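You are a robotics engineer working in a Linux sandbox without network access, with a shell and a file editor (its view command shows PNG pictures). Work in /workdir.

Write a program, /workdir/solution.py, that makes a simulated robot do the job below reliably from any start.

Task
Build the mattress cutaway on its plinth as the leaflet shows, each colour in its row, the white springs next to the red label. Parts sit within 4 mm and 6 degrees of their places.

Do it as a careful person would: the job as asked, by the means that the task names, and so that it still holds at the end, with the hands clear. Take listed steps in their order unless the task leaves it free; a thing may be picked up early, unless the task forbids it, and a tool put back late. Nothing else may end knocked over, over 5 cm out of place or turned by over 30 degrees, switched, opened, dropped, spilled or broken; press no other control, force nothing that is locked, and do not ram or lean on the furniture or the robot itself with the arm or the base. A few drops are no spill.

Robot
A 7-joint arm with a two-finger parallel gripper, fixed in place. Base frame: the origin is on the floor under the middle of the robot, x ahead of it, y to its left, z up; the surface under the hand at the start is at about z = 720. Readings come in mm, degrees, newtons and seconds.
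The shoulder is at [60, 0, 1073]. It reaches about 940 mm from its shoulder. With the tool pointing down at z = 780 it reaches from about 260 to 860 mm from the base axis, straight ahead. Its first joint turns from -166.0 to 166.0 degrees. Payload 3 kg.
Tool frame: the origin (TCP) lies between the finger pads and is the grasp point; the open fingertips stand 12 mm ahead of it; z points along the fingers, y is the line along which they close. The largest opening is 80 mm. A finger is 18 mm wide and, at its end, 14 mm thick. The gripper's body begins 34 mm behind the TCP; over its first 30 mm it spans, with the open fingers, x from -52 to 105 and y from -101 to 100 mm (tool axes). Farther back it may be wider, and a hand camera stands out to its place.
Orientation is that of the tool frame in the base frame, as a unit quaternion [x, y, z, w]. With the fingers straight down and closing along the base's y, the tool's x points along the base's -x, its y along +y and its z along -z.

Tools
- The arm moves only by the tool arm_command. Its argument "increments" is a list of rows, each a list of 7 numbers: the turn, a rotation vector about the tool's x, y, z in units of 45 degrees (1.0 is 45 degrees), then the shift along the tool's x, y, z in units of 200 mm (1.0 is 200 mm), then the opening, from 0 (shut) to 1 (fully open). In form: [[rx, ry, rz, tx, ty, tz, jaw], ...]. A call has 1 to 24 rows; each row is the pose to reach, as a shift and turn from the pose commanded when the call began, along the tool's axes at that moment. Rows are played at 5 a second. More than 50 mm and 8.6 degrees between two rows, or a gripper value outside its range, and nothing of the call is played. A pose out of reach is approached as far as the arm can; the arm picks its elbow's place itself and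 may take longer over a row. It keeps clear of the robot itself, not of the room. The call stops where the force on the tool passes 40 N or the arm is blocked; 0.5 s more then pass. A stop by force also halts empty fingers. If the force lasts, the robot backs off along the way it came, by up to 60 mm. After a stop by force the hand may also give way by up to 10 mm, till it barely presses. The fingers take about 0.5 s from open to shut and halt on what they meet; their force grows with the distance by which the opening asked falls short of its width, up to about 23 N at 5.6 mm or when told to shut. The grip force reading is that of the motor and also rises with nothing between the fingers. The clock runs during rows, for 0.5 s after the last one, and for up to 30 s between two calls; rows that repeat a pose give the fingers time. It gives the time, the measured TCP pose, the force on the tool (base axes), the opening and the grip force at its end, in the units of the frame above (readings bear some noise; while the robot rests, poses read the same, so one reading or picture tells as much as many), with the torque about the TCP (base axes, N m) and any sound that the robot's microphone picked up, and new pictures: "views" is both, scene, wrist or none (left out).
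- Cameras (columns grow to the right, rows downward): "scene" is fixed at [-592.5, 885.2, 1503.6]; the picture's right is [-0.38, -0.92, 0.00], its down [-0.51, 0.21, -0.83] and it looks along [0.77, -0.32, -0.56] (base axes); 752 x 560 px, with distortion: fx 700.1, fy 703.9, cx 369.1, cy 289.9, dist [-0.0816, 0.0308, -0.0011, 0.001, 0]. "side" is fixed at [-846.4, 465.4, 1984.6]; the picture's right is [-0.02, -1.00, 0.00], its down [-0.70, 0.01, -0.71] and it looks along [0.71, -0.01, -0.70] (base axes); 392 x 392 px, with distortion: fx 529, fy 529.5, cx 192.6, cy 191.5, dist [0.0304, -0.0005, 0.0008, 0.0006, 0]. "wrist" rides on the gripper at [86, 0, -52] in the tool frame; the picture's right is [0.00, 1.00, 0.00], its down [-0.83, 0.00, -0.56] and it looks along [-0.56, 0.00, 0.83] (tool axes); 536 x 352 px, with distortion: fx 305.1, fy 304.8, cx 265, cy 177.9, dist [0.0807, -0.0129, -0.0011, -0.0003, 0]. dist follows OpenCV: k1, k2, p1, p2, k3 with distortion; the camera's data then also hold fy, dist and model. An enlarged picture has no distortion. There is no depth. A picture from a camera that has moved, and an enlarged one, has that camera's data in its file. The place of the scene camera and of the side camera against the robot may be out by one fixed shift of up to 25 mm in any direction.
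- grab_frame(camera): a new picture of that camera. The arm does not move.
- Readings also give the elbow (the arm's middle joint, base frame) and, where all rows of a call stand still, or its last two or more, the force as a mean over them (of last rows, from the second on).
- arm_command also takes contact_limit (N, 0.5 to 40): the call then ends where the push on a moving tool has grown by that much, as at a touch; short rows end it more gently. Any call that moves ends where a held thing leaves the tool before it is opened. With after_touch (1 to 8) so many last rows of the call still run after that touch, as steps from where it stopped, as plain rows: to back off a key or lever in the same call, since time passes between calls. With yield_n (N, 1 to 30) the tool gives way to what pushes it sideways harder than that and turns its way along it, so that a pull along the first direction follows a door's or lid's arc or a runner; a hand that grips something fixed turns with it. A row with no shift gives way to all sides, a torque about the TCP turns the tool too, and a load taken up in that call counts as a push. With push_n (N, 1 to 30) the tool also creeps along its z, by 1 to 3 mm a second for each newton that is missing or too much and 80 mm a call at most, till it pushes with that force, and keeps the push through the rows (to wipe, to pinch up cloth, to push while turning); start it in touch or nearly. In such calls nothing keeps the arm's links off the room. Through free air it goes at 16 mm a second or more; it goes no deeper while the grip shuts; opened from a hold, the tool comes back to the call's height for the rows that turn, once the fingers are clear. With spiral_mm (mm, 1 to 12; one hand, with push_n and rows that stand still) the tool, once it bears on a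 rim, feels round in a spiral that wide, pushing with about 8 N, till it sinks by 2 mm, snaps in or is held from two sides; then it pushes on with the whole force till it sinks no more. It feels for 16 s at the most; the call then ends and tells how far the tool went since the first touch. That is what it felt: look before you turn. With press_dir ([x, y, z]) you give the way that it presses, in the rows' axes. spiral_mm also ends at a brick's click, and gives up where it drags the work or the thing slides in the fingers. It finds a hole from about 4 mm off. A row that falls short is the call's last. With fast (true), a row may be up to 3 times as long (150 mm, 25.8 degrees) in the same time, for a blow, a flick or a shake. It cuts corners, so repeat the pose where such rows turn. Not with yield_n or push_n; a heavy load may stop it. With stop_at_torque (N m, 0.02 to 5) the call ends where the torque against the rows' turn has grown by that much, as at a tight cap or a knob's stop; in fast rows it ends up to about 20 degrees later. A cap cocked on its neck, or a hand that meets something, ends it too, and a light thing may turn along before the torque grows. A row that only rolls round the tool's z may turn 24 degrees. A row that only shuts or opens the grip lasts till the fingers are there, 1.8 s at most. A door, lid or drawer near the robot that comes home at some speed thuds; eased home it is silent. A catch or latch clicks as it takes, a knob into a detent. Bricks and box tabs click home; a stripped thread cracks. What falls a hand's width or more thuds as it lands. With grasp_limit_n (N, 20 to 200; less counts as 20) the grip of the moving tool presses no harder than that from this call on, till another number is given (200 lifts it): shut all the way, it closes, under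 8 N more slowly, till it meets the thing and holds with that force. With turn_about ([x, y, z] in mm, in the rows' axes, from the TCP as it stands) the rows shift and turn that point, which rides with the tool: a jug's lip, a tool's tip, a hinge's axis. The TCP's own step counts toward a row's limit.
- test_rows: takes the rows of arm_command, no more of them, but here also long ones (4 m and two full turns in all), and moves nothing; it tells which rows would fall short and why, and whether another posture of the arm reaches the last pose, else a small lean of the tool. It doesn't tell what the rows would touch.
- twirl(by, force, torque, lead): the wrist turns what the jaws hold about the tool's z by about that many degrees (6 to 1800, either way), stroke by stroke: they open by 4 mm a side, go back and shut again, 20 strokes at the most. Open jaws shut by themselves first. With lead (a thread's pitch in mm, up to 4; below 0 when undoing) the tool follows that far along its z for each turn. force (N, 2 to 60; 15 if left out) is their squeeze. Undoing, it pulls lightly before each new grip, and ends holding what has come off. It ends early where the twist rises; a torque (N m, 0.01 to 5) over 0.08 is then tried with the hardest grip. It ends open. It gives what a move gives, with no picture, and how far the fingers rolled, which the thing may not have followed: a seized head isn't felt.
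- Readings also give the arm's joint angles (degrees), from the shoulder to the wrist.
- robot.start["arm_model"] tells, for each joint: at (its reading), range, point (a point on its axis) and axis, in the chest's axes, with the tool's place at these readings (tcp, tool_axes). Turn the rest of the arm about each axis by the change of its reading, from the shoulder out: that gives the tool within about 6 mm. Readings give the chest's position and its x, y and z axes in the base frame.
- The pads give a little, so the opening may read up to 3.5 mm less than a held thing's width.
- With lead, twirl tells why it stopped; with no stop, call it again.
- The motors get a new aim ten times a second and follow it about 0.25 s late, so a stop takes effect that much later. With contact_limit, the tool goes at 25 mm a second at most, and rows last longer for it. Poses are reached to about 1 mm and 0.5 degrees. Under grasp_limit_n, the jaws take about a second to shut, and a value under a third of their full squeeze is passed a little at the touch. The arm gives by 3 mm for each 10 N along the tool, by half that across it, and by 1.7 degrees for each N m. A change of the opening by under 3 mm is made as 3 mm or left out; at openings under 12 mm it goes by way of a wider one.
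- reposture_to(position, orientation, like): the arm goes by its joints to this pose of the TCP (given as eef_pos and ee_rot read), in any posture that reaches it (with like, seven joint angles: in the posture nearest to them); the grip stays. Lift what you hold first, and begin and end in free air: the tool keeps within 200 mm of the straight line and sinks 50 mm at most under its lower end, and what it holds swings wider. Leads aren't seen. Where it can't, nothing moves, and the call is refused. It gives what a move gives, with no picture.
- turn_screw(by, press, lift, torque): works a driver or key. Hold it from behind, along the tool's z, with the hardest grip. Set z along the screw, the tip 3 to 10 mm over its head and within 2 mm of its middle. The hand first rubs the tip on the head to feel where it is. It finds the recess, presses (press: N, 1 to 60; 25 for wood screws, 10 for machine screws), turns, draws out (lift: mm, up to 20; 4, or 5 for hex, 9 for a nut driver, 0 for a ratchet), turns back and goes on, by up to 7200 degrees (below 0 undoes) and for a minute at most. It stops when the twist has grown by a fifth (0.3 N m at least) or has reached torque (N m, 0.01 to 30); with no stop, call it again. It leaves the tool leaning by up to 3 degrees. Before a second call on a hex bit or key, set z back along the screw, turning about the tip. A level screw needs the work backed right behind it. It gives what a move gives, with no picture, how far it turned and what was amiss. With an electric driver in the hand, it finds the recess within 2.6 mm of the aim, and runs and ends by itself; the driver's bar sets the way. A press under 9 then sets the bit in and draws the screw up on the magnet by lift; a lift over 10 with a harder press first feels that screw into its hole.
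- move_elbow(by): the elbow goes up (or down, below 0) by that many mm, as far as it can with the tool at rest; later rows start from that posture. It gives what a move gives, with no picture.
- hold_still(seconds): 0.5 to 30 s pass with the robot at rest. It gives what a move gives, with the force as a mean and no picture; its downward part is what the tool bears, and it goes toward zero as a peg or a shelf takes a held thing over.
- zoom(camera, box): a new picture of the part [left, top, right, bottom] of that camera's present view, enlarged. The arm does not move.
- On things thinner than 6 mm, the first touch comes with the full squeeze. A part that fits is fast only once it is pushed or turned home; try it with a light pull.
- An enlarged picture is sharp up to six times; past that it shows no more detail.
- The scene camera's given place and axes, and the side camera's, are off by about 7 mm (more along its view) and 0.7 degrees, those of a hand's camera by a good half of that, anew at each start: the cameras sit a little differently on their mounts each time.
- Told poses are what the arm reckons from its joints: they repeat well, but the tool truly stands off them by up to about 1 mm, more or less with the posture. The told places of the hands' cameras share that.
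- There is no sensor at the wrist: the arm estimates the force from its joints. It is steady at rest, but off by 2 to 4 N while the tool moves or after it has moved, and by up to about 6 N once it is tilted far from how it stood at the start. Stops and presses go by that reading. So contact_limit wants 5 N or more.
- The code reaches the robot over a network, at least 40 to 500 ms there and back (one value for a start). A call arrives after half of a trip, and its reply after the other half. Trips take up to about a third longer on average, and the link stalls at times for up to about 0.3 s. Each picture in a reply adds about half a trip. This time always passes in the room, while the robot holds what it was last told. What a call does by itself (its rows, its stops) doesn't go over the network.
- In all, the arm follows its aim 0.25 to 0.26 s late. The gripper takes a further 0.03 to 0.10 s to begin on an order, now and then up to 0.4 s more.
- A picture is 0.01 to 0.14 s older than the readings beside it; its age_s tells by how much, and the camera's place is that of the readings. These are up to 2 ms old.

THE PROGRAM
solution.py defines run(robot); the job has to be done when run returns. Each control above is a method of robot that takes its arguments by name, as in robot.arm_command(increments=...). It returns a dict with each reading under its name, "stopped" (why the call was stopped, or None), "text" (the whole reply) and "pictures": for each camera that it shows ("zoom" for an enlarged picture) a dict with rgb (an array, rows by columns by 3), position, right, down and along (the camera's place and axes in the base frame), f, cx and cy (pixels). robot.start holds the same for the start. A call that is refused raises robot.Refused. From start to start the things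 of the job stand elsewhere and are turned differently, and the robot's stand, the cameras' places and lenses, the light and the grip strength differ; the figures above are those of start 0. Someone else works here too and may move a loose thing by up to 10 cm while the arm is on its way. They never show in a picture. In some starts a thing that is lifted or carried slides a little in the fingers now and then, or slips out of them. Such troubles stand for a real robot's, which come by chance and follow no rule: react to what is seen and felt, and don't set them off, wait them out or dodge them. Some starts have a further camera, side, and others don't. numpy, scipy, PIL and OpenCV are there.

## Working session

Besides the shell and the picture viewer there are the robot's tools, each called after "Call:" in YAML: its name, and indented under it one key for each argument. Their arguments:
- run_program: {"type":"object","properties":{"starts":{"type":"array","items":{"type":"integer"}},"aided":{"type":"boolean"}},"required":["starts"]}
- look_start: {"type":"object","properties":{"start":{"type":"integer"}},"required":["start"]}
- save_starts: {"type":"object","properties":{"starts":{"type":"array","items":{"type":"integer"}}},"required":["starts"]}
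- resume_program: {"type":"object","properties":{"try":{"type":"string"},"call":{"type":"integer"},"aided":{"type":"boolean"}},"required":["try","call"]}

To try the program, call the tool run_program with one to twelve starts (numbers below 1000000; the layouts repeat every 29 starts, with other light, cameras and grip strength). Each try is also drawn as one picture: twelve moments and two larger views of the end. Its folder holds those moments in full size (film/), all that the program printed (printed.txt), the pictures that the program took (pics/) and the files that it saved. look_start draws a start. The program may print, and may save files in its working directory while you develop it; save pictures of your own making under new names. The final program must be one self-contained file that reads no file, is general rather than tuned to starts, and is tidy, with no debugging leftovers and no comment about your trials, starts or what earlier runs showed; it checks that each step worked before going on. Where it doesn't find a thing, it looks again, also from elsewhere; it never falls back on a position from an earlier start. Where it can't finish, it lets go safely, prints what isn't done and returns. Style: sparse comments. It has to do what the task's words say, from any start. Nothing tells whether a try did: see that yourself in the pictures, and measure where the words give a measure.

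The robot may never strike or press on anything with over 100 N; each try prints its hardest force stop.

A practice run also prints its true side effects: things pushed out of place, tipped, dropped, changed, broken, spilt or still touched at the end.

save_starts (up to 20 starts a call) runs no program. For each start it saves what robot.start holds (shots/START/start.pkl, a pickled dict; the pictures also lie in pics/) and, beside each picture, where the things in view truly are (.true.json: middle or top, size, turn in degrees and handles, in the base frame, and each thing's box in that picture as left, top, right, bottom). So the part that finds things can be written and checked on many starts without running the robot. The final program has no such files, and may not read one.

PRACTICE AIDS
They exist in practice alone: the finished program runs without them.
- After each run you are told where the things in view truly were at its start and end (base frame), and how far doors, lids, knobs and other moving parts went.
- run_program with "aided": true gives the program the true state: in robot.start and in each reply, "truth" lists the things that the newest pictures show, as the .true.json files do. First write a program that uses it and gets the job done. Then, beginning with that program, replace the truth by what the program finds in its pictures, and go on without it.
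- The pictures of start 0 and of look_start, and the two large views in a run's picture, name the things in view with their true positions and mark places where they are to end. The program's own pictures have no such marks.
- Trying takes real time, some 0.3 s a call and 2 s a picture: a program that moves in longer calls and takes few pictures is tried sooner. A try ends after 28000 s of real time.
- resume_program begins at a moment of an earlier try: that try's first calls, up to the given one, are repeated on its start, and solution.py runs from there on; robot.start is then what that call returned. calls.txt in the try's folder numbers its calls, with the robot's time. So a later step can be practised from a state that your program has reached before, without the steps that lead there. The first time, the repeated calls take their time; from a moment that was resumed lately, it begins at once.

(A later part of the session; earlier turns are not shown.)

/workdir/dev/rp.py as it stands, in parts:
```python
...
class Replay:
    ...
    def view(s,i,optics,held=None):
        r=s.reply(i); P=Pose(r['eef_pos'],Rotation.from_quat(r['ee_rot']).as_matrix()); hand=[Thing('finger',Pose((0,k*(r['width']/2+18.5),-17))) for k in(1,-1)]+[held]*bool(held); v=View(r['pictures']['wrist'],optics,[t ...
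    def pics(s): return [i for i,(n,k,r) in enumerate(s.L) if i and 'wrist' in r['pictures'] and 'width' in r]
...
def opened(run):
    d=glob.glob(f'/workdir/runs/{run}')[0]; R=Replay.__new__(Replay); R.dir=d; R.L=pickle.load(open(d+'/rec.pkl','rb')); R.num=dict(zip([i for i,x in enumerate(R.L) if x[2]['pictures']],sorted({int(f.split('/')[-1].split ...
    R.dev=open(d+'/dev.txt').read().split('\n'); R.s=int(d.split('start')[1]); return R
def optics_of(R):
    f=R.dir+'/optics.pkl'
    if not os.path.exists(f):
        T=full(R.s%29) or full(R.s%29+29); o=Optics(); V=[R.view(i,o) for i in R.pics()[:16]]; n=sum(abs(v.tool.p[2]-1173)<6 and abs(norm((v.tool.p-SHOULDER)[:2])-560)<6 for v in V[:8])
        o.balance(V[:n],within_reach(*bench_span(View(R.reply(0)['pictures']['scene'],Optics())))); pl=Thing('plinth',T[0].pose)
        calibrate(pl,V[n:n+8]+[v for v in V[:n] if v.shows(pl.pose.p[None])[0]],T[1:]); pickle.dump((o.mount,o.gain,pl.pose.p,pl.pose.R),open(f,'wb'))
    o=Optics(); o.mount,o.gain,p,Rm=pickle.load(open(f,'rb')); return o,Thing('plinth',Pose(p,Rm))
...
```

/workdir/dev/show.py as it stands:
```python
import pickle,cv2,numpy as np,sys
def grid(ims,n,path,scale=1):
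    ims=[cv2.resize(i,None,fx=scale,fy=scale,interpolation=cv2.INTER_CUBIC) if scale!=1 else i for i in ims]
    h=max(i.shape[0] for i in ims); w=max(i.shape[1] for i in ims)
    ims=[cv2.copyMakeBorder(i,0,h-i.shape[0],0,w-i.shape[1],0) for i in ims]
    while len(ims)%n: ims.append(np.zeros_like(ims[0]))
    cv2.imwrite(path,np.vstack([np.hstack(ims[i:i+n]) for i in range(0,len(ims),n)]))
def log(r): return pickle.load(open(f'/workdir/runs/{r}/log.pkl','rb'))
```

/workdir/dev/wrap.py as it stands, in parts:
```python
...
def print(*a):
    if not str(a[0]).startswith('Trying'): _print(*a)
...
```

```bash
cd /workdir && cat src/a_*.py; cat dev/rp.py; cat dev/rec.py; cat dev/sheet.py
```

```text
"""Builds the mattress cutaway: rails, spring rows, foam strips, quilted panel. Units: mm, radians."""
from contextlib import suppress
from functools import cached_property
from itertools import product

import cv2
import numpy as np
from scipy.optimize import least_squares
from scipy.spatial.transform import Rotation

rad, deg, norm = np.radians, np.degrees, np.linalg.norm
UP = np.array([0.0, 0.0, 1.0])
TABLE = 720.0
FLOOR = TABLE + 22.0
DECK = FLOOR + 85.0
PITCH = 54.0
SHOULDER = np.array([60.0, 0.0, 1073.0])
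CAMERA = np.array([86.0, 0.0, -52.0])
SPRINGS = ("green", "blue", "white")
STRIPS = ("teal", "cream", "pink")


# ---------------------------------------------------------------- geometry

def unit(angle):
    return np.array([np.cos(angle), np.sin(angle), 0.0])


def turn(rotvec):
    return cv2.Rodrigues(np.array(rotvec, float))[0]


def wrap(angle, period=2 * np.pi):
    return (angle + period / 2) % period - period / 2


def heading(v):
    return np.arctan2(v[1], v[0])


def azimuth(p):
    return heading(p - SHOULDER)


def angle_between(A, B):
    return np.arccos(np.clip((np.trace(A.T @ B) - 1) / 2, -1, 1))


class Pose:
    def __init__(self, p=(0, 0, 0), R=np.eye(3)):
        self.p, self.R = np.array(p, float), np.array(R, float)

    def __call__(self, points):
        return np.asarray(points) @ self.R.T + self.p

    def __mul__(self, other):
        return Pose(self(other.p), self.R @ other.R)

    def __add__(self, shift):
        return Pose(self.p + shift, self.R)

    def local(self, points):
        return (np.asarray(points) - self.p) @ self.R

    def inverse(self):
        return Pose(-self.p @ self.R, self.R.T)

    def nudged(self, step):
        return Pose(self.p + step[:3], turn(step[3:]) @ self.R)

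    def at_height(self, z):
        return Pose([*self.p[:2], z], self.R)

    @property
    def yaw(self):
        return heading(self.R[:, 0])


def level(x, y, z, yaw=0.0):
    return Pose((x, y, z), turn(UP * yaw))


class Solid:
    """A box or an upright cylinder, with points along its edges and the normals of the faces that meet there."""

    def __init__(self, half, colour=None, at=Pose(), round_=False, rim=1.0):
        self.half, self.colour, self.at, self.round = np.array(half, float), colour, at, round_
        x, y, z = self.half
        if round_:
            ring = np.array([unit(a) * x for a in np.arange(36) * np.pi / 18])
        else:
            ring = np.array([[x, y, 0], [-x, y, 0], [-x, -y, 0], [x, -y, 0]])
        sides = np.roll(ring, -1, 0) - ring
        out = np.cross(sides, UP) / norm(sides, axis=1)[:, None]
        rows = []
        for i, corner in enumerate(ring):
            n = int(np.ceil(norm(sides[i]) / 5))
            for k in (np.arange(n) + 0.5) / n:
                for s in (1, -1):
                    rows.append([(corner + sides[i] * k) * rim + UP * s * z, sides[i] / norm(sides[i]), out[i], UP * s])
            n = int(2 * z / 5)
            for k in (np.arange(n) + 0.5) / max(n, 1):
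                rows.append([corner + UP * z * (2 * k - 1), UP, out[i], out[i - 1]])
        self.points, self.along, self.face_a, self.face_b = np.array(rows).transpose(1, 0, 2)

    def outline(self, eye):
        """Points, directions and outward normals of the silhouette seen from eye, in the owner's frame."""
        ray = self.at.local(eye) - self.points
        keep = ((ray * self.face_a).sum(1) > 0) != ((ray * self.face_b).sum(1) > 0)
        out = np.cross(ray[keep], self.along[keep])
        out *= np.sign((out * self.points[keep]).sum(1))[:, None] / norm(out, axis=1)[:, None]
        return self.at(self.points[keep]), self.along[keep] @ self.at.R.T, out @ self.at.R.T

    def distance(self, points):
        q = self.at.local(points)
        if self.round:
            d = np.stack([np.hypot(q[..., 0], q[..., 1]), np.abs(q[..., 2])], -1) - self.half[1:]
        else:
            d = np.abs(q) - self.half
        return norm(np.maximum(d, 0), axis=-1) + np.minimum(d.max(-1), 0)

    def hides(self, points, eye, pad):
        start = self.at.local(points)
        ray = self.at.local(eye) - start + 1e-9
        half = self.half + pad
        a, b = (-half - start) / ray, (half - start) / ray
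        enter, leave = np.maximum(np.minimum(a, b).max(1), 0), np.maximum(a, b).min(1)
        hit = leave > enter
        if self.round:
            t = -(start[:, :2] * ray[:, :2]).sum(1) / (ray[:, :2] ** 2).sum(1)
            t = np.minimum(np.maximum(t, enter), leave)
            hit &= norm(start[:, :2] + t[:, None] * ray[:, :2], axis=1) < half[0]
        return hit


SLOPE = turn([rad(60.0), 0, 0])
# The first solid is the body; those with a colour are what the camera looks for.
SHAPES = {
    "rail": [Solid((78, 12, 42.5), "yellow", rim=0.99)],
    "panel": [Solid((107, 53, 7.5)), Solid((102.9, 50, 0.5), "white", Pose((0, 0, 6))),
              Solid((16, 3, 11), "dark", Pose((0, 0, 18.5)))],
    "plinth": [Solid((124.7, 95.8, 8), "wood"), Solid((114.2, 84.9, 8), "grey", Pose((0, 0, 16)))],
    "finger": [Solid((11, 20, 30), "dark")],
    "leaflet": [Solid((210, 95, 1), None, Pose((0, 95, 0))),
                Solid((210, 149, 1), "paper", Pose(SLOPE @ [0, 149, 1], SLOPE))],
    **{c: [Solid((23.2, 23.2, 42.5), c, round_=True, rim=0.915)] for c in SPRINGS},
    **{c: [Solid((107, 26, 11), c, rim=0.99)] for c in STRIPS},
}
STOCK = {"rail": 2, "green": 3, "blue": 3, "white": 3, "teal": 1, "cream": 1, "pink": 1, "panel": 1}


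class Thing:
    def __init__(self, kind, pose):
        self.kind, self.pose, self.solids = kind, pose, SHAPES[kind]
        self.half = self.solids[0].half
        self.colour = next(s.colour for s in self.solids if s.colour)

    def moved(self, pose):
        return Thing(self.kind, pose)

    @property
    def fallen(self):
        return bool(abs(self.pose.R[2, 2]) < 0.9)

    def distance(self, points):
        q = self.pose.local(points)
        return np.min([s.distance(q) for s in self.solids], 0)

    def top_rim(self):
        points = self.solids[0].points
        return points[points[:, 2] >= self.half[2]]

    def skin(self):
        return self.pose(np.vstack([s.at(s.points) for s in self.solids]))
from core import *
from rec import load
class End(BaseException): pass
class Replay:
    class Refused(Exception): pass
    def __init__(s,run,upto=None):
        s.dir,s.L=load(run); s.i=0; s.num=dict(zip([i for i,x in enumerate(s.L) if x[2]['pictures']],sorted({int(f.split('/')[-1].split('_')[0]) for f in glob.glob(s.dir+'/pics/*.png')}))); s.upto=upto or len(s.L)-1; s.start=s.reply(0); s.warned=False
    def reply(s,i):
        r=dict(s.L[i][2]); r['pictures']={k:dict(v,rgb=cv2.imread(f'{s.dir}/pics/{s.num[i]:03d}_{k}.png')[...,::-1].copy()) for k,v in r['pictures'].items()}; return r
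    def arm_command(s,**k): return s.next('arm_command',k)
    def reposture_to(s,**k): return s.next('reposture_to',k)
    def next(s,n,k):
        s.i+=1
        if s.i>s.upto: raise End
        if not s.warned and (n!=s.L[s.i][0] or len(k.get('increments',[]))!=len(s.L[s.i][1].get('increments',[]))): print('diverged at',s.i); s.warned=True
        return s.reply(s.i)
    def view(s,i,optics,held=None):
        r=s.reply(i); P=Pose(r['eef_pos'],Rotation.from_quat(r['ee_rot']).as_matrix()); hand=[Thing('finger',Pose((0,k*(r['width']/2+18.5),-17))) for k in(1,-1)]+[held]*bool(held); v=View(r['pictures']['wrist'],optics,[t.moved(P*t.pose) for t in hand]); v.tool=P; return v
    def pics(s): return [i for i,(n,k,r) in enumerate(s.L) if i and 'wrist' in r['pictures'] and 'width' in r]
def upto(run,n):
    R=Replay(run,n); j=Job(R)
    try: j.build()
    except End: pass
    return R,j
def truth_of(R,i,kind,p):
    nm=dict(green='spring',blue='spring',white='spring',teal='strip',cream='strip',pink='strip').get(kind,kind)
    t=min([t for t in R.L[i][2]['truth'] if nm in t['name']],key=lambda t:norm(np.array(t['centre'][:2])-p[:2])); return t
def marks(v,thing,others,k=3,reach=3):
    im=draw(v,[thing],k); e=Edges(v,thing,others,reach)
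    for u in e.pixels: cv2.circle(im,tuple(np.round((u+.5)*k-.5).astype(int)),1,(0,255,0),-1)
    return im
import re,os
def opened(run):
    d=glob.glob(f'/workdir/runs/{run}')[0]; R=Replay.__new__(Replay); R.dir=d; R.L=pickle.load(open(d+'/rec.pkl','rb')); R.num=dict(zip([i for i,x in enumerate(R.L) if x[2]['pictures']],sorted({int(f.split('/')[-1].split('_')[0]) for f in glob.glob(d+'/pics/*.png')})))
    R.dev=open(d+'/dev.txt').read().split('\n'); R.s=int(d.split('start')[1]); return R
def optics_of(R):
    f=R.dir+'/optics.pkl'
    if not os.path.exists(f):
        T=full(R.s%29) or full(R.s%29+29); o=Optics(); V=[R.view(i,o) for i in R.pics()[:16]]; n=sum(abs(v.tool.p[2]-1173)<6 and abs(norm((v.tool.p-SHOULDER)[:2])-560)<6 for v in V[:8])
        o.balance(V[:n],within_reach(*bench_span(View(R.reply(0)['pictures']['scene'],Optics())))); pl=Thing('plinth',T[0].pose)
        calibrate(pl,V[n:n+8]+[v for v in V[:n] if v.shows(pl.pose.p[None])[0]],T[1:]); pickle.dump((o.mount,o.gain,pl.pose.p,pl.pose.R),open(f,'wb'))
    o=Optics(); o.mount,o.gain,p,Rm=pickle.load(open(f,'rb')); return o,Thing('plinth',Pose(p,Rm))
def true_thing(R,i,kind,p):
    t=truth_of(R,i,kind,p); z=t['foot_top_z'][0]+SHAPES[kind][0].half[2]
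    return Thing(kind,level(*t['centre'][:2],z,rad(t['yaw']+90*(kind=='rail'))))
def pic_before(R,c): return max(i for i in R.pics() if i<=c)
import pickle,sys,glob,numpy as np
def load(r):
    d=glob.glob(f'/workdir/runs/{r}*')[0]; return d,pickle.load(open(d+'/rec.pkl','rb'))
if __name__=='__main__':
    d,L=load(sys.argv[1])
    for i in range(int(sys.argv[2]),min(len(L),int(sys.argv[3])+1)):
        n,k,r=L[i]; print(i,len(k.get('increments',[])),{a:b for a,b in k.items() if a!='increments'} or '',r.get('time_s'),r.get('eef_pos'),'F',r.get('ft_force'),'w',r.get('width'),r.get('finger_force'),'q',np.round(r.get('joint angles',[])).astype(int).tolist(),(r.get('stopped') or '')[:70])
import sys,glob,os
from PIL import Image, ImageDraw
run,a,b=sys.argv[1],int(sys.argv[2]),int(sys.argv[3])
cols=int(sys.argv[4]) if len(sys.argv)>4 else 4
fs=[f for f in sorted(glob.glob(f'/workdir/runs/{run}/pics/*_wrist.png')) if a<=int(os.path.basename(f)[:3])<=b]
w,h=400,263
S=Image.new('RGB',(cols*w,-(-len(fs)//cols)*h))
for i,f in enumerate(fs):
    im=Image.open(f).resize((w,h)); ImageDraw.Draw(im).text((4,4),os.path.basename(f)[:3],fill='red')
    S.paste(im,(i%cols*w,i//cols*h))
S.save('/workdir/dev/sheet.png'); print(len(fs))
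```

```bash
cd /workdir/dev && cat > u1.py <<'E'
from rp import *
R=opened('035_start285'); o,pl=optics_of(R)
ps=[i for i in R.pics() if 246<=i<=300]; print(ps)
ims=[]
for i in ps[:16]:
    v=R.view(i,o)
    try:
        T=[t for t in R.L[i][2]['truth'] if 'strip' in t['name']]
        print(i,[(np.round(t['centre']).tolist(),t['yaw']) for t in T])
    except Exception as e: print(e)
    im=cv2.resize(v.picture['rgb'],(400,263)); cv2.putText(im,str(i),(4,16),0,.5,(255,0,0),1); ims.append(im)
while len(ims)%4: ims.append(ims[0]*0)
cv2.imwrite('sheet.png',np.vstack([np.hstack(ims[k:k+4]) for k in range(0,len(ims),4)])[...,::-1])
E
python3 u1.py; cat core.py | head -40
```

```text
[248, 250, 255, 264, 267, 269, 272, 274, 279, 286, 288, 291, 293]
248 [([631.0, 221.0, 731.0], -44.0), ([690.0, 272.0, 731.0], -41.0), ([544.0, 488.0, 838.0], 131.0)]
250 [([631.0, 221.0, 731.0], -44.0), ([690.0, 272.0, 731.0], -41.0), ([544.0, 488.0, 838.0], 131.0)]
255 [([631.0, 221.0, 731.0], -44.0), ([690.0, 273.0, 731.0], -41.0), ([544.0, 488.0, 838.0], 131.0)]
264 [([631.0, 221.0, 731.0], -44.0), ([690.0, 273.0, 731.0], -41.0), ([544.0, 488.0, 838.0], 131.0)]
267 [([631.0, 221.0, 731.0], -44.0), ([690.0, 273.0, 731.0], -41.0), ([544.0, 488.0, 838.0], 131.0)]
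269 [([631.0, 221.0, 731.0], -44.0), ([690.0, 273.0, 731.0], -41.0), ([544.0, 488.0, 838.0], 131.0)]
272 [([631.0, 221.0, 731.0], -44.0), ([690.0, 273.0, 731.0], -41.0), ([544.0, 488.0, 838.0], 131.0)]
274 [([631.0, 221.0, 731.0], -44.0), ([690.0, 273.0, 731.0], -41.0), ([544.0, 488.0, 838.0], 131.0)]
279 [([631.0, 221.0, 731.0], -44.0), ([527.0, 420.0, 879.0], -49.0), ([544.0, 488.0, 838.0], 131.0)]
286 [([631.0, 221.0, 731.0], -44.0), ([529.0, 422.0, 838.0], -49.0), ([544.0, 488.0, 838.0], 131.0)]
288 [([631.0, 221.0, 731.0], -44.0), ([529.0, 422.0, 838.0], -49.0), ([544.0, 488.0, 838.0], 131.0)]
291 [([631.0, 221.0, 731.0], -44.0), ([529.0, 422.0, 838.0], -49.0), ([544.0, 488.0, 838.0], 131.0)]
293 [([631.0, 221.0, 731.0], -44.0), ([529.0, 422.0, 838.0], -49.0), ([544.0, 488.0, 838.0], 131.0)]
import sys,glob,json,pickle,time; sys.path.insert(0,'/workdir/dev')
for f in sorted(glob.glob('/workdir/src/[a-y]_*.py')): exec(compile(open(f).read(),f,'exec'))
from show import grid as sheet, log
np.set_printoptions(precision=2,suppress=True,linewidth=200)
KINDS=['plinth']+['white']*3+['blue']*3+['green']*3+['rail']*2+['pink','cream','teal','panel']
def true_things(T):
    out=[]
    for k,t in zip(KINDS,T):
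        out.append(Thing(k,level(*t['centre'][:2],t['foot_top_z'][0]+SHAPES[k][0].half[2],rad(t['yaw']+(90 if k=='rail' else 0)))))
    return out
def full(s):
    for c in('side','scene'):
        try: T=json.load(open(f'/workdir/shots/{s}/pics/000_{c}.true.json'))['things']
        except FileNotFoundError: continue
        if len(T)==16: return true_things(T)
def mkview(d,o): return View(d,Pose(*d['tool']),d['width'],o)
def draw(v,things,k=2,edges=True):
    im=cv2.resize(v.picture['rgb'][...,::-1],None,fx=k,fy=k,interpolation=cv2.INTER_CUBIC).copy()
    for t in things:
        for s in t.solids:
            P=t.pose(s.outline(t.pose.local(v.camera().p))[0])
            if not len(P): continue
            ok=v.shows(P,[o for o in things if o is not t])
            for u in v.project(P[ok]): cv2.circle(im,tuple(np.round((u+.5)*k-.5).astype(int)),1,(0,0,255) if s.colour else (255,0,255),-1)
    return im
```

View /workdir/dev/sheet.png

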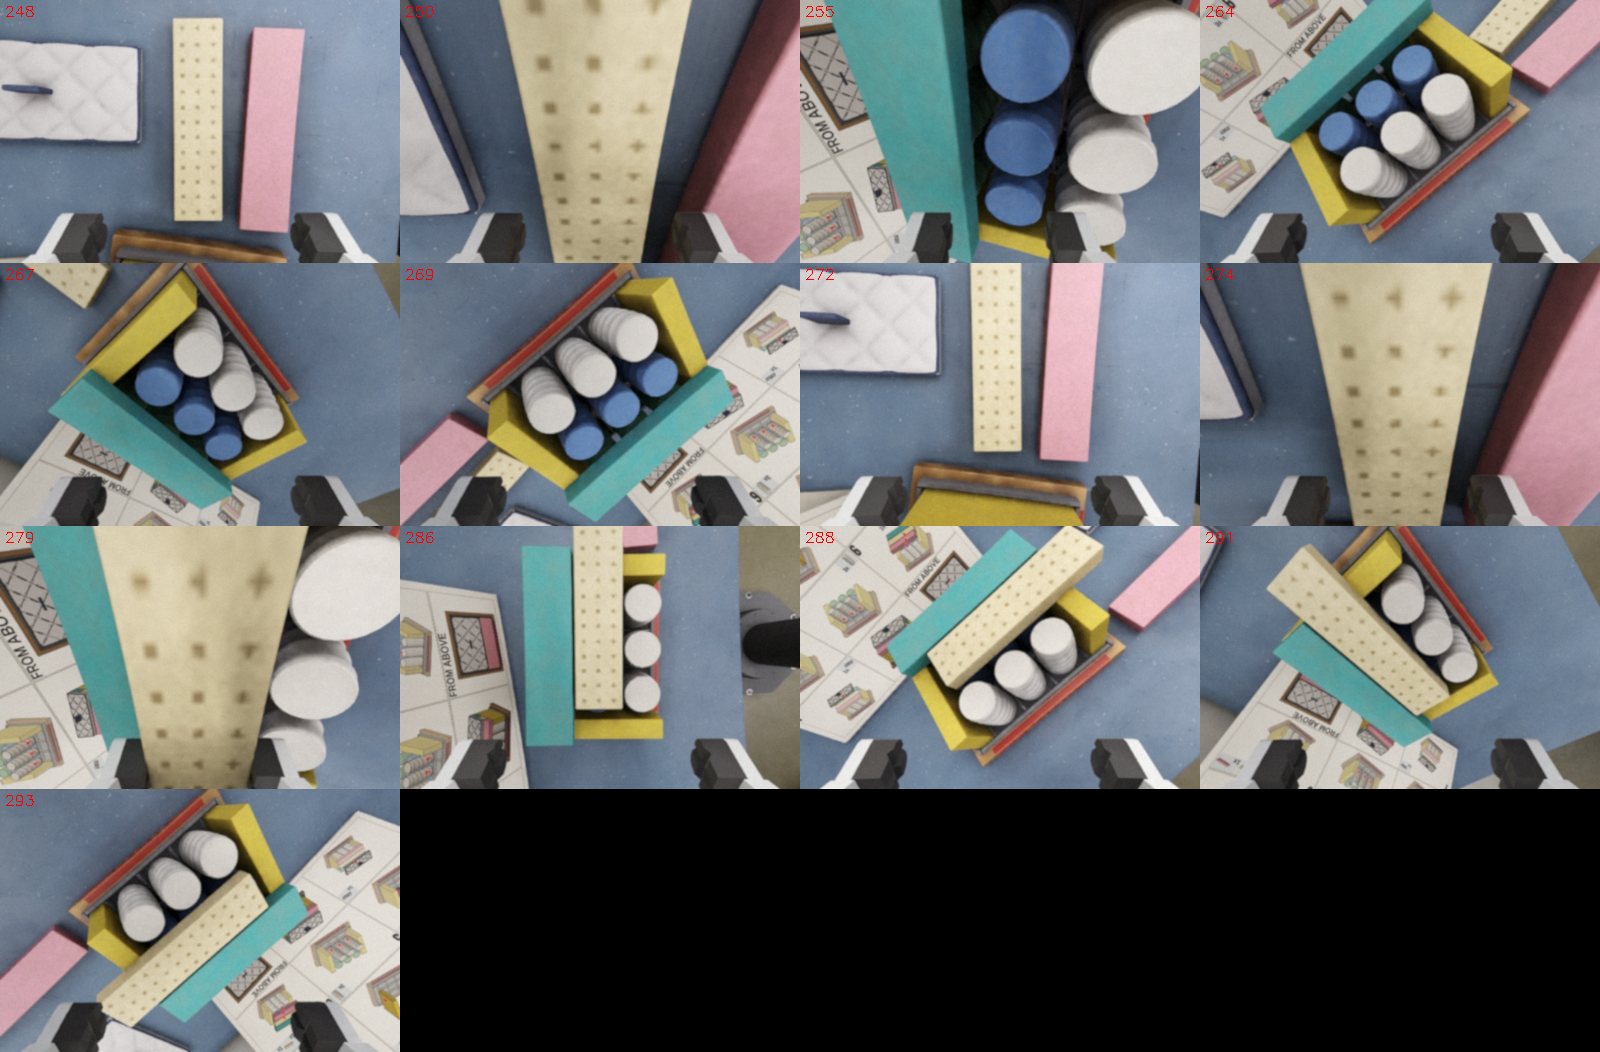

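```bash
cd /workdir/dev && python3 rec.py 035_start285 224 232 | cut -c1-230; echo; python3 rec.py 035_start285 249 259| cut -c1-230; echo; python3 rec.py 035_start285 274 279| cut -c1-230; cat ../src/d_arm.py
```

```text
224 1 {'views': 'wrist'} 533.0 [453.4, 257.3, 899.5] F [0.2, 1.2, 1.0] w 79.9 0.1 q [47, 5, -7, 142, -50, 41, -55] 
225 10  536.1 [487.0, 223.1, 764.1] F [-0.7, 0.4, 1.5] w 70.1 0.0 q [22, 26, 4, 138, -8, 15, -103] 
226 1 {'views': 'wrist'} 536.8 [487.0, 223.2, 764.3] F [-0.5, 0.2, 1.7] w 70.1 0.1 q [22, 26, 4, 138, -8, 15, -103] 
227 5 {'contact_limit': 7.0} 538.5 [487.4, 223.3, 740.1] F [-0.4, 0.4, 1.9] w 70.1 0.1 q [23, 30, 3, 137, -9, 13, -102] 
228 1  539.7 [487.2, 223.3, 740.8] F [0.0, 0.3, 1.6] w 38.4 3.5 q [23, 30, 3, 137, -9, 13, -102] stopped in row 1: the held thing left the tool; the commanded pose is 
229 2  540.7 [487.2, 223.3, 740.8] F [0.1, 0.4, 1.9] w 38.4 3.4 q [23, 30, 3, 137, -9, 13, -102] 
230 23  545.9 [543.8, 488.2, 882.3] F [0.4, -1.1, 0.1] w 38.4 3.5 q [36, 37, 10, 94, -8, 50, -81] 
231 1 {'views': 'wrist'} 546.7 [543.9, 487.8, 882.3] F [0.4, -1.2, 0.3] w 38.4 3.9 q [36, 37, 10, 94, -8, 50, -81] 
232 6 {'contact_limit': 7.0} 548.5 [544.0, 487.9, 855.3] F [1.0, 1.1, 0.0] w 38.4 3.7 q [36, 40, 10, 94, -9, 47, -81] 

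249 8  586.8 [688.8, 270.8, 763.9] F [-1.5, 0.7, 1.1] w 63.6 0.2 q [18, 49, 6, 92, -7, 39, -112] 
250 1 {'views': 'wrist'} 587.6 [688.6, 271.0, 763.9] F [-1.6, 1.0, 0.6] w 63.6 0.1 q [18, 49, 6, 93, -7, 39, -112] 
251 5 {'contact_limit': 7.0} 589.3 [688.5, 271.3, 739.6] F [-1.1, 0.6, 0.9] w 63.6 0.0 q [18, 52, 6, 91, -8, 37, -111] 
252 1  590.4 [688.5, 271.3, 740.4] F [-1.5, 1.0, 1.9] w 38.4 4.1 q [18, 52, 6, 91, -8, 37, -111] stopped in row 1: the held thing left the tool; the commanded pose is 
253 2  591.9 [688.5, 271.5, 741.0] F [-1.1, 0.3, 0.8] w 34.3 9.1 q [18, 52, 6, 91, -8, 37, -111] 
254 23  597.1 [497.7, 448.5, 888.2] F [0.9, 0.3, 0.8] w 40.3 0.1 q [38, 23, 8, 122, -12, 20, -76] 
255 1 {'views': 'wrist'} 597.9 [497.9, 448.4, 888.2] F [0.7, 0.3, 0.7] w 40.3 0.1 q [37, 23, 8, 122, -12, 20, -76] 
256 2  598.9 [497.9, 448.4, 888.2] F [0.8, 0.3, 0.8] w 40.3 0.1 q [38, 23, 8, 122, -12, 20, -76] 
257 2  599.9 [497.9, 448.4, 888.2] F [0.9, 0.3, 0.7] w 40.3 0.1 q [38, 23, 8, 122, -12, 20, -76] 
258 2  600.9 [497.9, 448.4, 888.2] F [0.9, 0.4, 0.8] w 40.3 0.1 q [38, 23, 8, 122, -12, 20, -76] 
259 2  601.8 [497.9, 448.4, 888.2] F [0.8, 0.3, 0.6] w 40.3 0.1 q [38, 23, 8, 122, -12, 20, -76] 

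274 1 {'views': 'wrist'} 636.1 [659.0, 298.1, 764.0] F [0.1, 0.7, -0.5] w 60.0 0.1 q [29, 47, -2, 97, 3, 37, -114] 
275 5 {'contact_limit': 7.0} 637.8 [658.9, 298.4, 740.0] F [0.6, 0.4, 1.5] w 60.0 0.1 q [28, 50, -2, 95, 3, 35, -114] 
276 1  639.0 [659.0, 298.4, 740.2] F [0.5, 0.8, 1.8] w 39.1 4.6 q [28, 50, -2, 95, 3, 35, -114] stopped in row 1: the held thing left the tool; the commanded pose is 
277 2  640.0 [658.9, 298.4, 740.2] F [0.1, 0.7, 1.2] w 38.9 3.4 q [28, 50, -2, 95, 3, 35, -114] 
278 21  644.9 [498.0, 448.7, 888.3] F [1.0, -1.1, -0.2] w 38.9 3.5 q [48, 23, -2, 122, -2, 19, -84] 
279 1 {'views': 'wrist'} 645.6 [498.2, 448.6, 888.3] F [0.8, -1.3, 0.0] w 38.9 3.9 q [48, 23, -2, 122, -2, 19, -84] 


# ---------------------------------------------------------------- the arm

EASY_SPIN = rad(45)


class Trouble(Exception):
    """A step went wrong; the job looks again and goes on from what it sees."""


def hand_pose(p, spin, outward=0.0, sideways=0.0):
    """Fingers down at p, spun out of the arm's own plane and leaning outward and sideways."""
    az = azimuth(p)
    lean = outward * unit(az) + sideways * unit(az + np.pi / 2)
    return Pose(p, turn([lean[1], -lean[0], 0]) @ turn(UP * (az + spin)) * [-1, 1, -1])


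def stance(pose):
    """The spin and the two leans of a tool pose, as hand_pose takes them."""
    az, z = azimuth(pose.p), pose.R[:, 2]
    lean = unit(heading(z)) * np.arccos(np.clip(-z[2], -1, 1))
    spin = heading(-turn([-lean[1], lean[0], 0]) @ pose.R[:, 0]) - az
    return np.array([EASY_SPIN + wrap(spin - EASY_SPIN), lean @ unit(az), lean @ unit(az + np.pi / 2)])


def stretch(pose):
    """Distance from the shoulder to the wrist joint."""
    flange = pose([0, 0, -207]) - SHOULDER
    along = flange @ pose.R[:, 2]
    return np.hypot(along, np.sqrt(flange @ flange - along ** 2) - 88)


def effort(pose):
    """What a pose costs the arm; infinite beyond its reach or the wrist's range."""
    reach, spin = stretch(pose), abs(deg(stance(pose)[0] - EASY_SPIN))
    folded = min(reach, stretch(pose + UP * 25)) if reach < 270 else reach
    if folded < 170 or reach > 708 or spin > 142:
        return np.inf
    return 1.5 * (spin / 100) ** 4 + max(reach - 685, 0) / 8 + (max(245 - folded, 0) / 10) ** 2


def kept_out(pose, least=220.0):
    """The pose, moved away from the robot as far as the folded arm needs."""
    for _ in range(4):
        pose = pose + unit(azimuth(pose.p)) * max(least - stretch(pose), 0)
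    return pose


def leg(a, b, stride=45.0):
    """A straight move that starts and ends softly, with the wrist turning the way that its range allows."""
    first, last, least = stance(a), stance(b), min(stretch(a), stretch(b), 220) - 3

    def at(t):
        return kept_out(hand_pose(a.p + (b.p - a.p) * t, *(first + (last - first) * t)), least)

    probes = [at(t) for t in np.linspace(0, 1, 9)]
    need = max(max(norm(u.p - v.p) / stride, angle_between(u.R, v.R) / rad(7.8)) for u, v in zip(probes, probes[1:]))
    n = int(4 * np.pi * need) + 2
    return [at(t) for t in (1 - np.cos(np.pi * np.arange(1, n + 1) / n)) / 2]


class Arm:
    def __init__(self, robot):
        self.robot, self.optics = robot, Optics()
        self.read(robot.start)
        self.aim, self.jaw = self.pose, self.width

    def read(self, reply):
        self.reply, self.width = reply, reply["width"]
        self.pose = Pose(reply["eef_pos"], Rotation.from_quat(reply["ee_rot"]).as_matrix())

    def call(self, control, **arguments):
        try:
            self.read(control(**arguments))
        except self.robot.Refused as refusal:
            raise Trouble(f"a move was refused: {refusal}")

    def play(self, poses, jaws=None, **options):
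        """Runs through the poses; gives why the arm stopped short, if it did."""
        jaws = np.broadcast_to(self.jaw if jaws is None else jaws, len(poses))
        for i in range(0, len(poses), 24):
            rows = [np.r_[Rotation.from_matrix(self.aim.R.T @ p.R).as_rotvec() / rad(45), self.aim.local(p.p) / 200,
                          np.clip(jaw / 80, 0, 1)].tolist() for p, jaw in zip(poses[i:i + 24], jaws[i:])]
            self.call(self.robot.arm_command, increments=rows, **options)
            self.aim, self.jaw = poses[i + len(rows) - 1], jaws[i + len(rows) - 1]
            stopped = self.reply["stopped"]
            if stopped or norm(self.aim.p - self.pose.p) > 9 or angle_between(self.aim.R, self.pose.R) > rad(4):
                self.aim = self.pose
                return stopped or "the arm fell short"
        return None

    def move(self, *corners, jaw=None, stride=45.0):
        poses = []
        for corner in corners:
            start = poses[-1] if poses else self.aim
            if norm(corner.p - start.p) > 0.01 or angle_between(corner.R, start.R) > 1e-4:
                poses += leg(start, corner, stride)
        stopped = self.play(poses or [self.aim], jaw)
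        if stopped:
            raise Trouble(stopped)

    def set_jaw(self, jaw):
        self.play([self.aim], jaw)

    def grips(self, width):
        """Whether the fingers press on something about this wide; soft foam takes a few readings to be sure of."""
        for _ in range(3):
            if not self.reply["stopped"] and self.reply["finger_force"] > 1.2 and width / 3 < self.width < width + 3:
                return True
            self.play([self.aim] * 2)
        return False

    def wound_up(self):
        joints = np.abs(self.reply["joint angles"])
        return joints[2] > 35 or joints[4] > 100

    def reposture(self, goal):
        """Goes by the joints to a pose, arriving with the elbow on top and the wrist unflipped."""
        like = [float(q) for q in (deg(azimuth(goal.p)), -10, 0, 140, 0, 50, -deg(stance(goal)[0]))]
        self.call(self.robot.reposture_to, position=goal.p.tolist(), like=like,
                  orientation=Rotation.from_matrix(goal.R).as_quat().tolist())
        self.aim = self.pose if self.reply["stopped"] else goal

    def settle(self, goal, tip=(0, 0, 0)):
        """Takes out most of what a point of the tool's frame stands beside its goal."""
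        for _ in range(2):
            error = (goal(tip) - self.pose(tip)) * [1, 1, 0]
            if 0.6 < norm(error) < 8:
                self.move(self.aim + 0.65 * error)

    def feel(self, shift, stride=5.0):
        """Moves slowly until the hand meets something; tells whether it did. An early touch has to repeat."""
        start, length = self.aim, norm(shift)
        way, done, last = shift / length, 0.0, -np.inf
        while True:
            steps = np.linspace(done, length, int((length - done) / stride) + 2)[1:]
            stopped = self.play([start + way * s for s in steps], contact_limit=7.0)
            if not stopped:
                return False
            if "force" not in stopped:
                raise Trouble(stopped)
            done = way @ (self.pose.p - start.p)
            if "row's line" in stopped:
                self.aim = start + way * done
            if done > length - 3 or done < last + 3:
                return True
            last = done

    def view(self, held=None):
        self.play([self.aim], views="wrist")
        hand = [Thing("finger", Pose((0, s * (self.width / 2 + 18.5), -17))) for s in (1, -1)] + [held] * bool(held)
        return View(self.reply["pictures"]["wrist"], self.optics, [t.moved(self.pose * t.pose) for t in hand])
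```

```bash
cd /workdir && cat src/e_plan.py; grep -h "^pick c.* \(teal\|cream\|pink\)" runs/03[2-5]_*/dev.txt | awk '{for(i=1;i<=NF;i++) if($i=="w") print $(i+1),$(i+2)}' | sort -n | uniq -c | awk '{printf "%s:%s/%s  ",$1,$2,$3}'
```

```text
# ---------------------------------------------------------------- planning

FAR = 20.0
SLIDE = 15.0
SIGHT = rad(31)
BERTH = {"leaflet": 8.0, "rail": 1.0}


def lattice(xs, ys, zs):
    return np.stack(np.meshgrid(xs, ys, zs), -1).reshape(-1, 3).astype(float)


BODY = np.vstack([
    lattice((-24, 0, 24), np.linspace(-102, 102, 15), [-34]),
    lattice((-30, 30), np.linspace(-102, 102, 11), [-68]),
    lattice((-34, 34), np.linspace(-102, 102, 9), [-104]),
    lattice((72, 89, 106), (-14, 0, 14), (-36, -54, -72)),
    lattice((-53, -36), (-20, 0, 20), (-42, -66, -90)),
    [unit(a) * r + UP * z for a in np.arange(20) * np.pi / 10
     for r, z in ((85, -110), (85, -150), (60, -200), (60, -260))],
])
# The wrist's housing, in a frame whose x points to the shoulder, swung as far as the arm's free elbow may swing it.
WRIST = np.array([turn(UP * rad(swing)) @ [x + 55 * np.sin(a), y, z + 55 * np.cos(a)] for swing in range(-30, 31, 15)
                  for x, z in ((88, -207), (120, -255)) for y in (-44, 15, 75, 128) for a in rad([0, 30, 60, 90])])


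def wrist_frame(tool):
    y = np.cross(tool.R[:, 2], SHOULDER - tool.p)
    return Pose(tool.p, np.c_[np.cross(y, tool.R[:, 2]) / norm(y), y / norm(y), tool.R[:, 2]])


def fingers(opening):
    """Points on both fingers, close enough together that no corner gets in between them."""
    section = np.vstack([lattice(np.linspace(-9, 9, 8), (0, 1), [1]), lattice((-9, 9), np.arange(1, 6) / 6, [1])])
    profile = (14.5, 12), (14.5, 4), (14.5, -5), (17.2, -9), (20, -13), (26, -22)
    finger = np.vstack([section * [1, thickness, z] for thickness, z in profile]) + [0, opening / 2, 0]
    return np.vstack([finger, finger * [1, -1, 1]])


def twins(thing):
    """The poses in which a thing looks the same."""
    spins = np.arange(0, 360, 10 if thing.kind in SPRINGS else 180)
    return [thing.pose * level(0, 0, 0, rad(a)) for a in spins]


def tipped(thing, toward, angle):
    """The pose of a resting thing once it is tipped over its foot's edge."""
    extent = thing.half[0] if thing.kind in SPRINGS else np.abs(toward @ thing.pose.R) @ thing.half
    pivot = thing.pose.p + toward * extent - UP * thing.half[2]
    return Pose(pivot, turn(np.cross(UP, toward) * angle)) * (thing.pose + -pivot)


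def crosswise(hold):
    """Whether a thing lies so far across the fingers that it cannot be stood up from there."""
    return hold.R[2, 2] > -0.6


def crowding(room):
    return 30 / (1 + np.clip(room, 0, 12)) - 20 * np.minimum(room, 0)


class Grasp:
    """The tool's pose on a thing, and the thing's pose in the tool's frame once it is held."""

    def __init__(self, tool, hold, width, cost, finish=None):
        self.tool, self.hold, self.width, self.cost, self.finish = tool, hold, width, cost, finish
        self.opening, self.room = width, 0.0


class Planner:
    def __init__(self, scene):
        self.scene, self.shunned = scene, []

    def gaps(self, poses, points, things):
        """For each pose, the least distance of these points of its frame from the things and the wall."""
        axes, origins = np.array([p.R for p in poses]), np.array([p.p for p in poses])
        world = points @ axes.transpose(0, 2, 1) + origins[:, None]
        gap = np.minimum(self.scene.from_wall(world) - 12, 2 * (world[..., 2] - TABLE)).min(1).clip(None, FAR)
        low, high = world.min(1) - 1.5 * FAR, world.max(1) + 1.5 * FAR
        for thing in things:
            skin = thing.skin()
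            near = ((low < skin.max(0)) & (high > skin.min(0))).all(1)
            gap[near] = np.minimum(gap[near], thing.distance(world[near]).min(1) - BERTH.get(thing.kind, 0))
        return gap

    def wrist_room(self, poses, things):
        """The wrist fills only part of the space that it may swing through, so an overlap counts for less."""
        gaps = self.gaps([wrist_frame(p) for p in poses], WRIST, things) - 5
        return np.maximum(gaps, gaps / 4)

    def body_room(self, poses, things):
        return np.minimum(self.gaps(poses, BODY, things) - 3, self.wrist_room(poses, things))

    def room(self, poses, opening, things):
        return np.minimum(self.gaps(poses, fingers(opening), things), self.body_room(poses, things))

    def strain(self, tool):
        near = [norm(tool.p - p.p) / 15 + angle_between(tool.R, p.R) / rad(25) for p in self.shunned]
        return effort(tool) + sum(8 * max(1 - d, 0) for d in near)

    def route(self, start, goal, opening, held=None):
        """Corners of the lowest clear way up from start and across to a pose above goal."""
        things, options = self.scene.others(), []
        load = np.zeros((0, 3)) if held is None else np.vstack([held.skin()[::4], held.skin()[2::4] + UP * SLIDE])
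        points = np.vstack([fingers(opening), BODY, load])
        inward = -self.scene.bench.R[:, 1]
        for rise in np.arange(0, 300, 15):
            z = goal.p[2] + rise
            a, b = kept_out(start.at_height(max(z, start.p[2]))), kept_out(goal.at_height(z))
            if norm((goal.p - start.p)[:2]) > 120 and min(a(points)[:, 2].min(), b(points)[:, 2].min()) < TABLE + 95:
                continue
            for bend, price in ((0, 0), (70, 45), (150, 75)):
                detour = [kept_out(p + inward * bend) for p in (a, b) if bend]
                first = [start + UP * 25] if norm((a.p - start.p)[:2]) > 5 and a.p[2] > start.p[2] + 25 else []
                options.append((rise + price, first + [a] + detour + [b]))
        best = -np.inf, None
        for _, corners in sorted(options, key=lambda o: o[0]):
            poses = corners[:1] + [p for u, v in zip(corners, corners[1:]) for p in leg(u, v, 30)]
            if max(stretch(p) for p in poses) > 714:
                continue
            away = np.array([min(norm(p.p - end.p) for end in (start, goal)) for p in poses])
            gaps = np.minimum(self.gaps(poses, points, things), self.wrist_room(poses, things) + 3)
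            spare = (gaps - np.minimum(3 + away / 4, 14)).min()
            if spare >= 0:
                return corners
            best = max(best, (spare, corners), key=lambda b: b[0])
        if best[0] < -8:
            raise Trouble("no clear way")
        return best[1]

    def vantage(self, point, distance, spin, things, slant=0.0):
        """A clear pose, spun about as given, from which the wrist camera looks at a point with this slant."""
        sight, options = np.array([-np.sin(SIGHT), 0, np.cos(SIGHT)]), []
        for change, tip, outward in lattice(np.arange(-150, 181, 30), (0, 15, 31), (0, 15, 30, -15)):
            R = hand_pose(point, spin + rad(change), rad(outward)).R @ turn([0, rad(tip), 0])
            price = 0.025 * abs(change) + 0.25 * abs(deg(np.arccos(min(-R[2] @ sight, 1)) - slant))
            for more in (0, 30, 70, 130):
                pose = Pose(point - R @ (CAMERA + sight * (distance + more)), R)
                if 210 < stretch(pose) < 705:
                    options.append((self.strain(pose) + price + more / 12, pose))
        options = sorted((o for o in options if np.isfinite(o[0])), key=lambda o: o[0])
        for i in range(0, len(options), 20):
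            poses = [pose for _, pose in options[i:i + 20]]
            clear = np.flatnonzero(self.room(poses, 80, things) > 12)
            if len(clear):
                return poses[clear[0]]
        raise Trouble("no place to look from")

    def holds(self, part):
        """Ways to close the fingers on a part, whatever stands round it."""
        depth, shifts, sides = 8.0, [0], [(0, 2 * part.half[1], 0)]
        if part.kind == "rail":
            depth, shifts = 10.0, [0, 25, -25, 50, -50]
        elif part.kind in STRIPS:
            depth, shifts = 2.0, [0, 20, -20, 40, -40, 65, -65]
        elif part.kind == "panel":
            depth, sides = -15.0, [(0, 6, 0), (np.pi / 2, 32, 8)]
        elif part.pose.p[2] > FLOOR + 35:
            shifts = [0, 5, -5]
        pitches = [0, 10, 20, 30, 40, 47] + [65, 78, 90] * (part.kind in SPRINGS and part.fallen)
        poses = twins(part)
        if part.kind != "panel":
            poses += twins(part.moved(part.pose * Pose(R=turn([np.pi, 0, 0]))))
        for twin in poses:
            for (spin, width, cost), pitch, shift in product(sides, pitches + [-p for p in pitches[1:]], shifts):
                height = part.half[2] - depth if abs(pitch) < 50 else 10
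                grip = level(0, 0, 0, spin) * Pose((shift, 0, height), turn([0, np.pi + rad(pitch), 0]))
                tool, hold, price = twin * grip, grip.inverse(), cost + 0.15 * abs(pitch) + 0.08 * abs(shift)
                if tool.R[2, 2] > -0.62 or abs(tool.R[2, 1]) > 0.4:
                    continue
                yield Grasp(tool, hold, width, price + 20 * abs(tool.R[2, 1]) + 8 * crosswise(hold))
                if part.kind == "rail" and twin.R[2, 2] > 0.99 and stretch(tool) > 690 and abs(pitch) <= 20:
                    toward = twin.R[:, 1] * np.sign(twin.R[:, 1] @ (SHOULDER - twin.p))
                    for roll in (10, 17, 24, 30, 36):
                        finish = tipped(part.moved(twin), toward, rad(roll)) * grip
                        span = (width + 24 * np.sin(rad(roll))) / np.cos(rad(roll))
                        leaning = Pose(tool.p + toward * roll / 9, finish.R)
                        yield Grasp(leaning, hold, span, price + 4 + roll / 5, finish)

    def grasps(self, part, things, least=-1.0):
        """The grasps that the arm reaches and that have room among the things, best first."""
        options = []
        for grasp in self.holds(part):
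            grasp.cost += self.strain(grasp.tool)
            if np.isfinite(grasp.cost):
                options.append(grasp)
        for width in {g.width for g in options}:
            group = [g for g in options if g.width == width]
            tools = [g.tool for g in group]
            body = self.body_room(tools, things)
            for margin in (9, 6, 4, 2.5, 1.5):
                rooms = np.minimum(self.gaps(tools, fingers(width + 2 * margin), things), body)
                for g, room in zip(group, rooms.clip(None, margin)):
                    if margin == 9 or room > g.room:
                        g.opening, g.room = width + 2 * margin, room
        for g in options:
            if g.finish:
                g.room = min(g.room, self.room([g.finish], 2 * part.half[1], things)[0])
            g.cost += crowding(g.room)
        return sorted((g for g in options if g.room > least), key=lambda g: g.cost)

    def cheapest(self, part, things):
        return min((g.cost for g in self.grasps(part, things)), default=np.inf)

    def setting(self, target, hold, opening, things):
        """The best tool pose for setting a held thing down, tipped where the fingers need the room, and its cost."""
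        tips = [(unit(0), 0)]
        if target.kind in SPRINGS and not target.fallen:
            tips += [(target.pose.R @ unit(rad(a)), tilt) for a in range(0, 360, 45) for tilt in (2, 3.5, 5, 8)]
        elif target.kind in STRIPS:
            tips += [(target.pose.R[:, 1] * s, tilt) for s in (1, -1) for tilt in (14, 16, 18, 20, 23)]
        options, inverse = [], hold.inverse()
        for toward, tilt in tips:
            for twin in twins(target.moved(tipped(target, toward, rad(tilt)))):
                tool = twin * inverse
                cost = self.strain(tool) + tilt * (2.0 if target.kind in SPRINGS else 1.0)
                if np.isfinite(cost):
                    options.append((cost, tool))
        if not options:
            return None, np.inf
        costs, tools = zip(*options)
        room = self.room(tools, opening, things)
        if len(tips) > 1:
            room = np.minimum(room, self.gaps(tools, hold(target.top_rim()[::2]), things) + 1.5)
        costs = np.where(room > 0, costs + crowding(room), np.inf)
        return tools[costs.argmin()], costs.min()

    def free_places(self, part, things, rest):
        """Poses for a part resting this way on clear bench within easy reach, best first."""
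        scene = self.scene
        spots = scene.spots(TABLE + np.abs(rest[2]) @ part.half, 14)
        radius = norm((spots - SHOULDER)[:, :2], axis=1)
        spots = spots[(radius > 320) & (radius < 760) & (scene.from_edge(spots) > 35)]
        prices = norm((spots - part.pose.p)[:, :2], axis=1) / 150
        prices += sum(8 * (t.distance(spots) < 220) for t in things if t.fallen)
        options, ample = [], 70 if rest is UPRIGHT else 160
        for yaw in rad([0] if part.kind in SPRINGS and rest is UPRIGHT else np.arange(0, 180, 30)):
            R = turn(UP * yaw) @ rest
            rim = (spots[:, None] + part.solids[0].points[::4] @ R.T) * [1, 1, 0] + UP * (TABLE + 8)
            gaps = [t.distance(rim) for t in things] + [scene.from_wall(rim), scene.from_edge(rim) + 30]
            gap = np.min([g.min(1) for g in gaps], 0)
            options += [(c, Pose(p, R)) for c, p, g in zip(prices + 300 / np.clip(gap, 1, ample), spots, gap) if g > 8]
        return [part.moved(pose) for _, pose in sorted(options, key=lambda o: o[0])]
1:34.3/9.1  1:37.7/3.2  1:38.4/3.4  1:38.5/2.5  1:38.5/3.3  1:38.8/2.8  1:38.8/2.9  1:38.9/1.8  1:38.9/3.2  1:38.9/3.4  1:39.1/2.5  1:39.1/3.7  1:39.4/4.6  1:39.7/3.2  1:39.8/4.3  1:40.1/4.5  1:40.3/2.2  2:40.3/2.3  1:40.3/3.2  1:40.3/5.8  1:40.4/1.7  1:40.4/2.6  1:40.5/2.3  1:40.6/2.0  2:40.6/2.2  3:40.6/2.4  1:40.6/2.5  1:40.6/2.6  1:40.6/2.8  1:40.6/3.1  1:40.6/3.2  1:40.6/3.4  1:40.6/3.6  1:40.6/3.7  1:40.7/2.0  1:40.7/2.1  1:40.7/2.2  1:40.7/2.3  1:40.7/2.9  1:40.7/3.1  1:40.7/3.8  1:40.8/2.7  1:40.8/2.8  1:40.8/3.1  1:40.8/3.2  1:40.8/3.9  1:40.9/2.4  1:40.9/2.5  3:40.9/2.7  1:40.9/3.0  2:40.9/3.1  1:40.9/3.3  1:40.9/3.4  1:40.9/3.5  1:40.9/3.7  1:41.0/2.6  2:41.0/3.0  1:41.0/3.6  1:41.0/3.9  1:41.0/4.1  1:41.2/2.2  1:41.2/2.7  2:41.2/3.3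  1:41.2/4.1  1:41.2/4.4  1:41.4/2.7  1:41.4/2.8  1:41.4/2.9  1:41.4/3.3  2:41.4/3.8  1:41.6/3.3  
```

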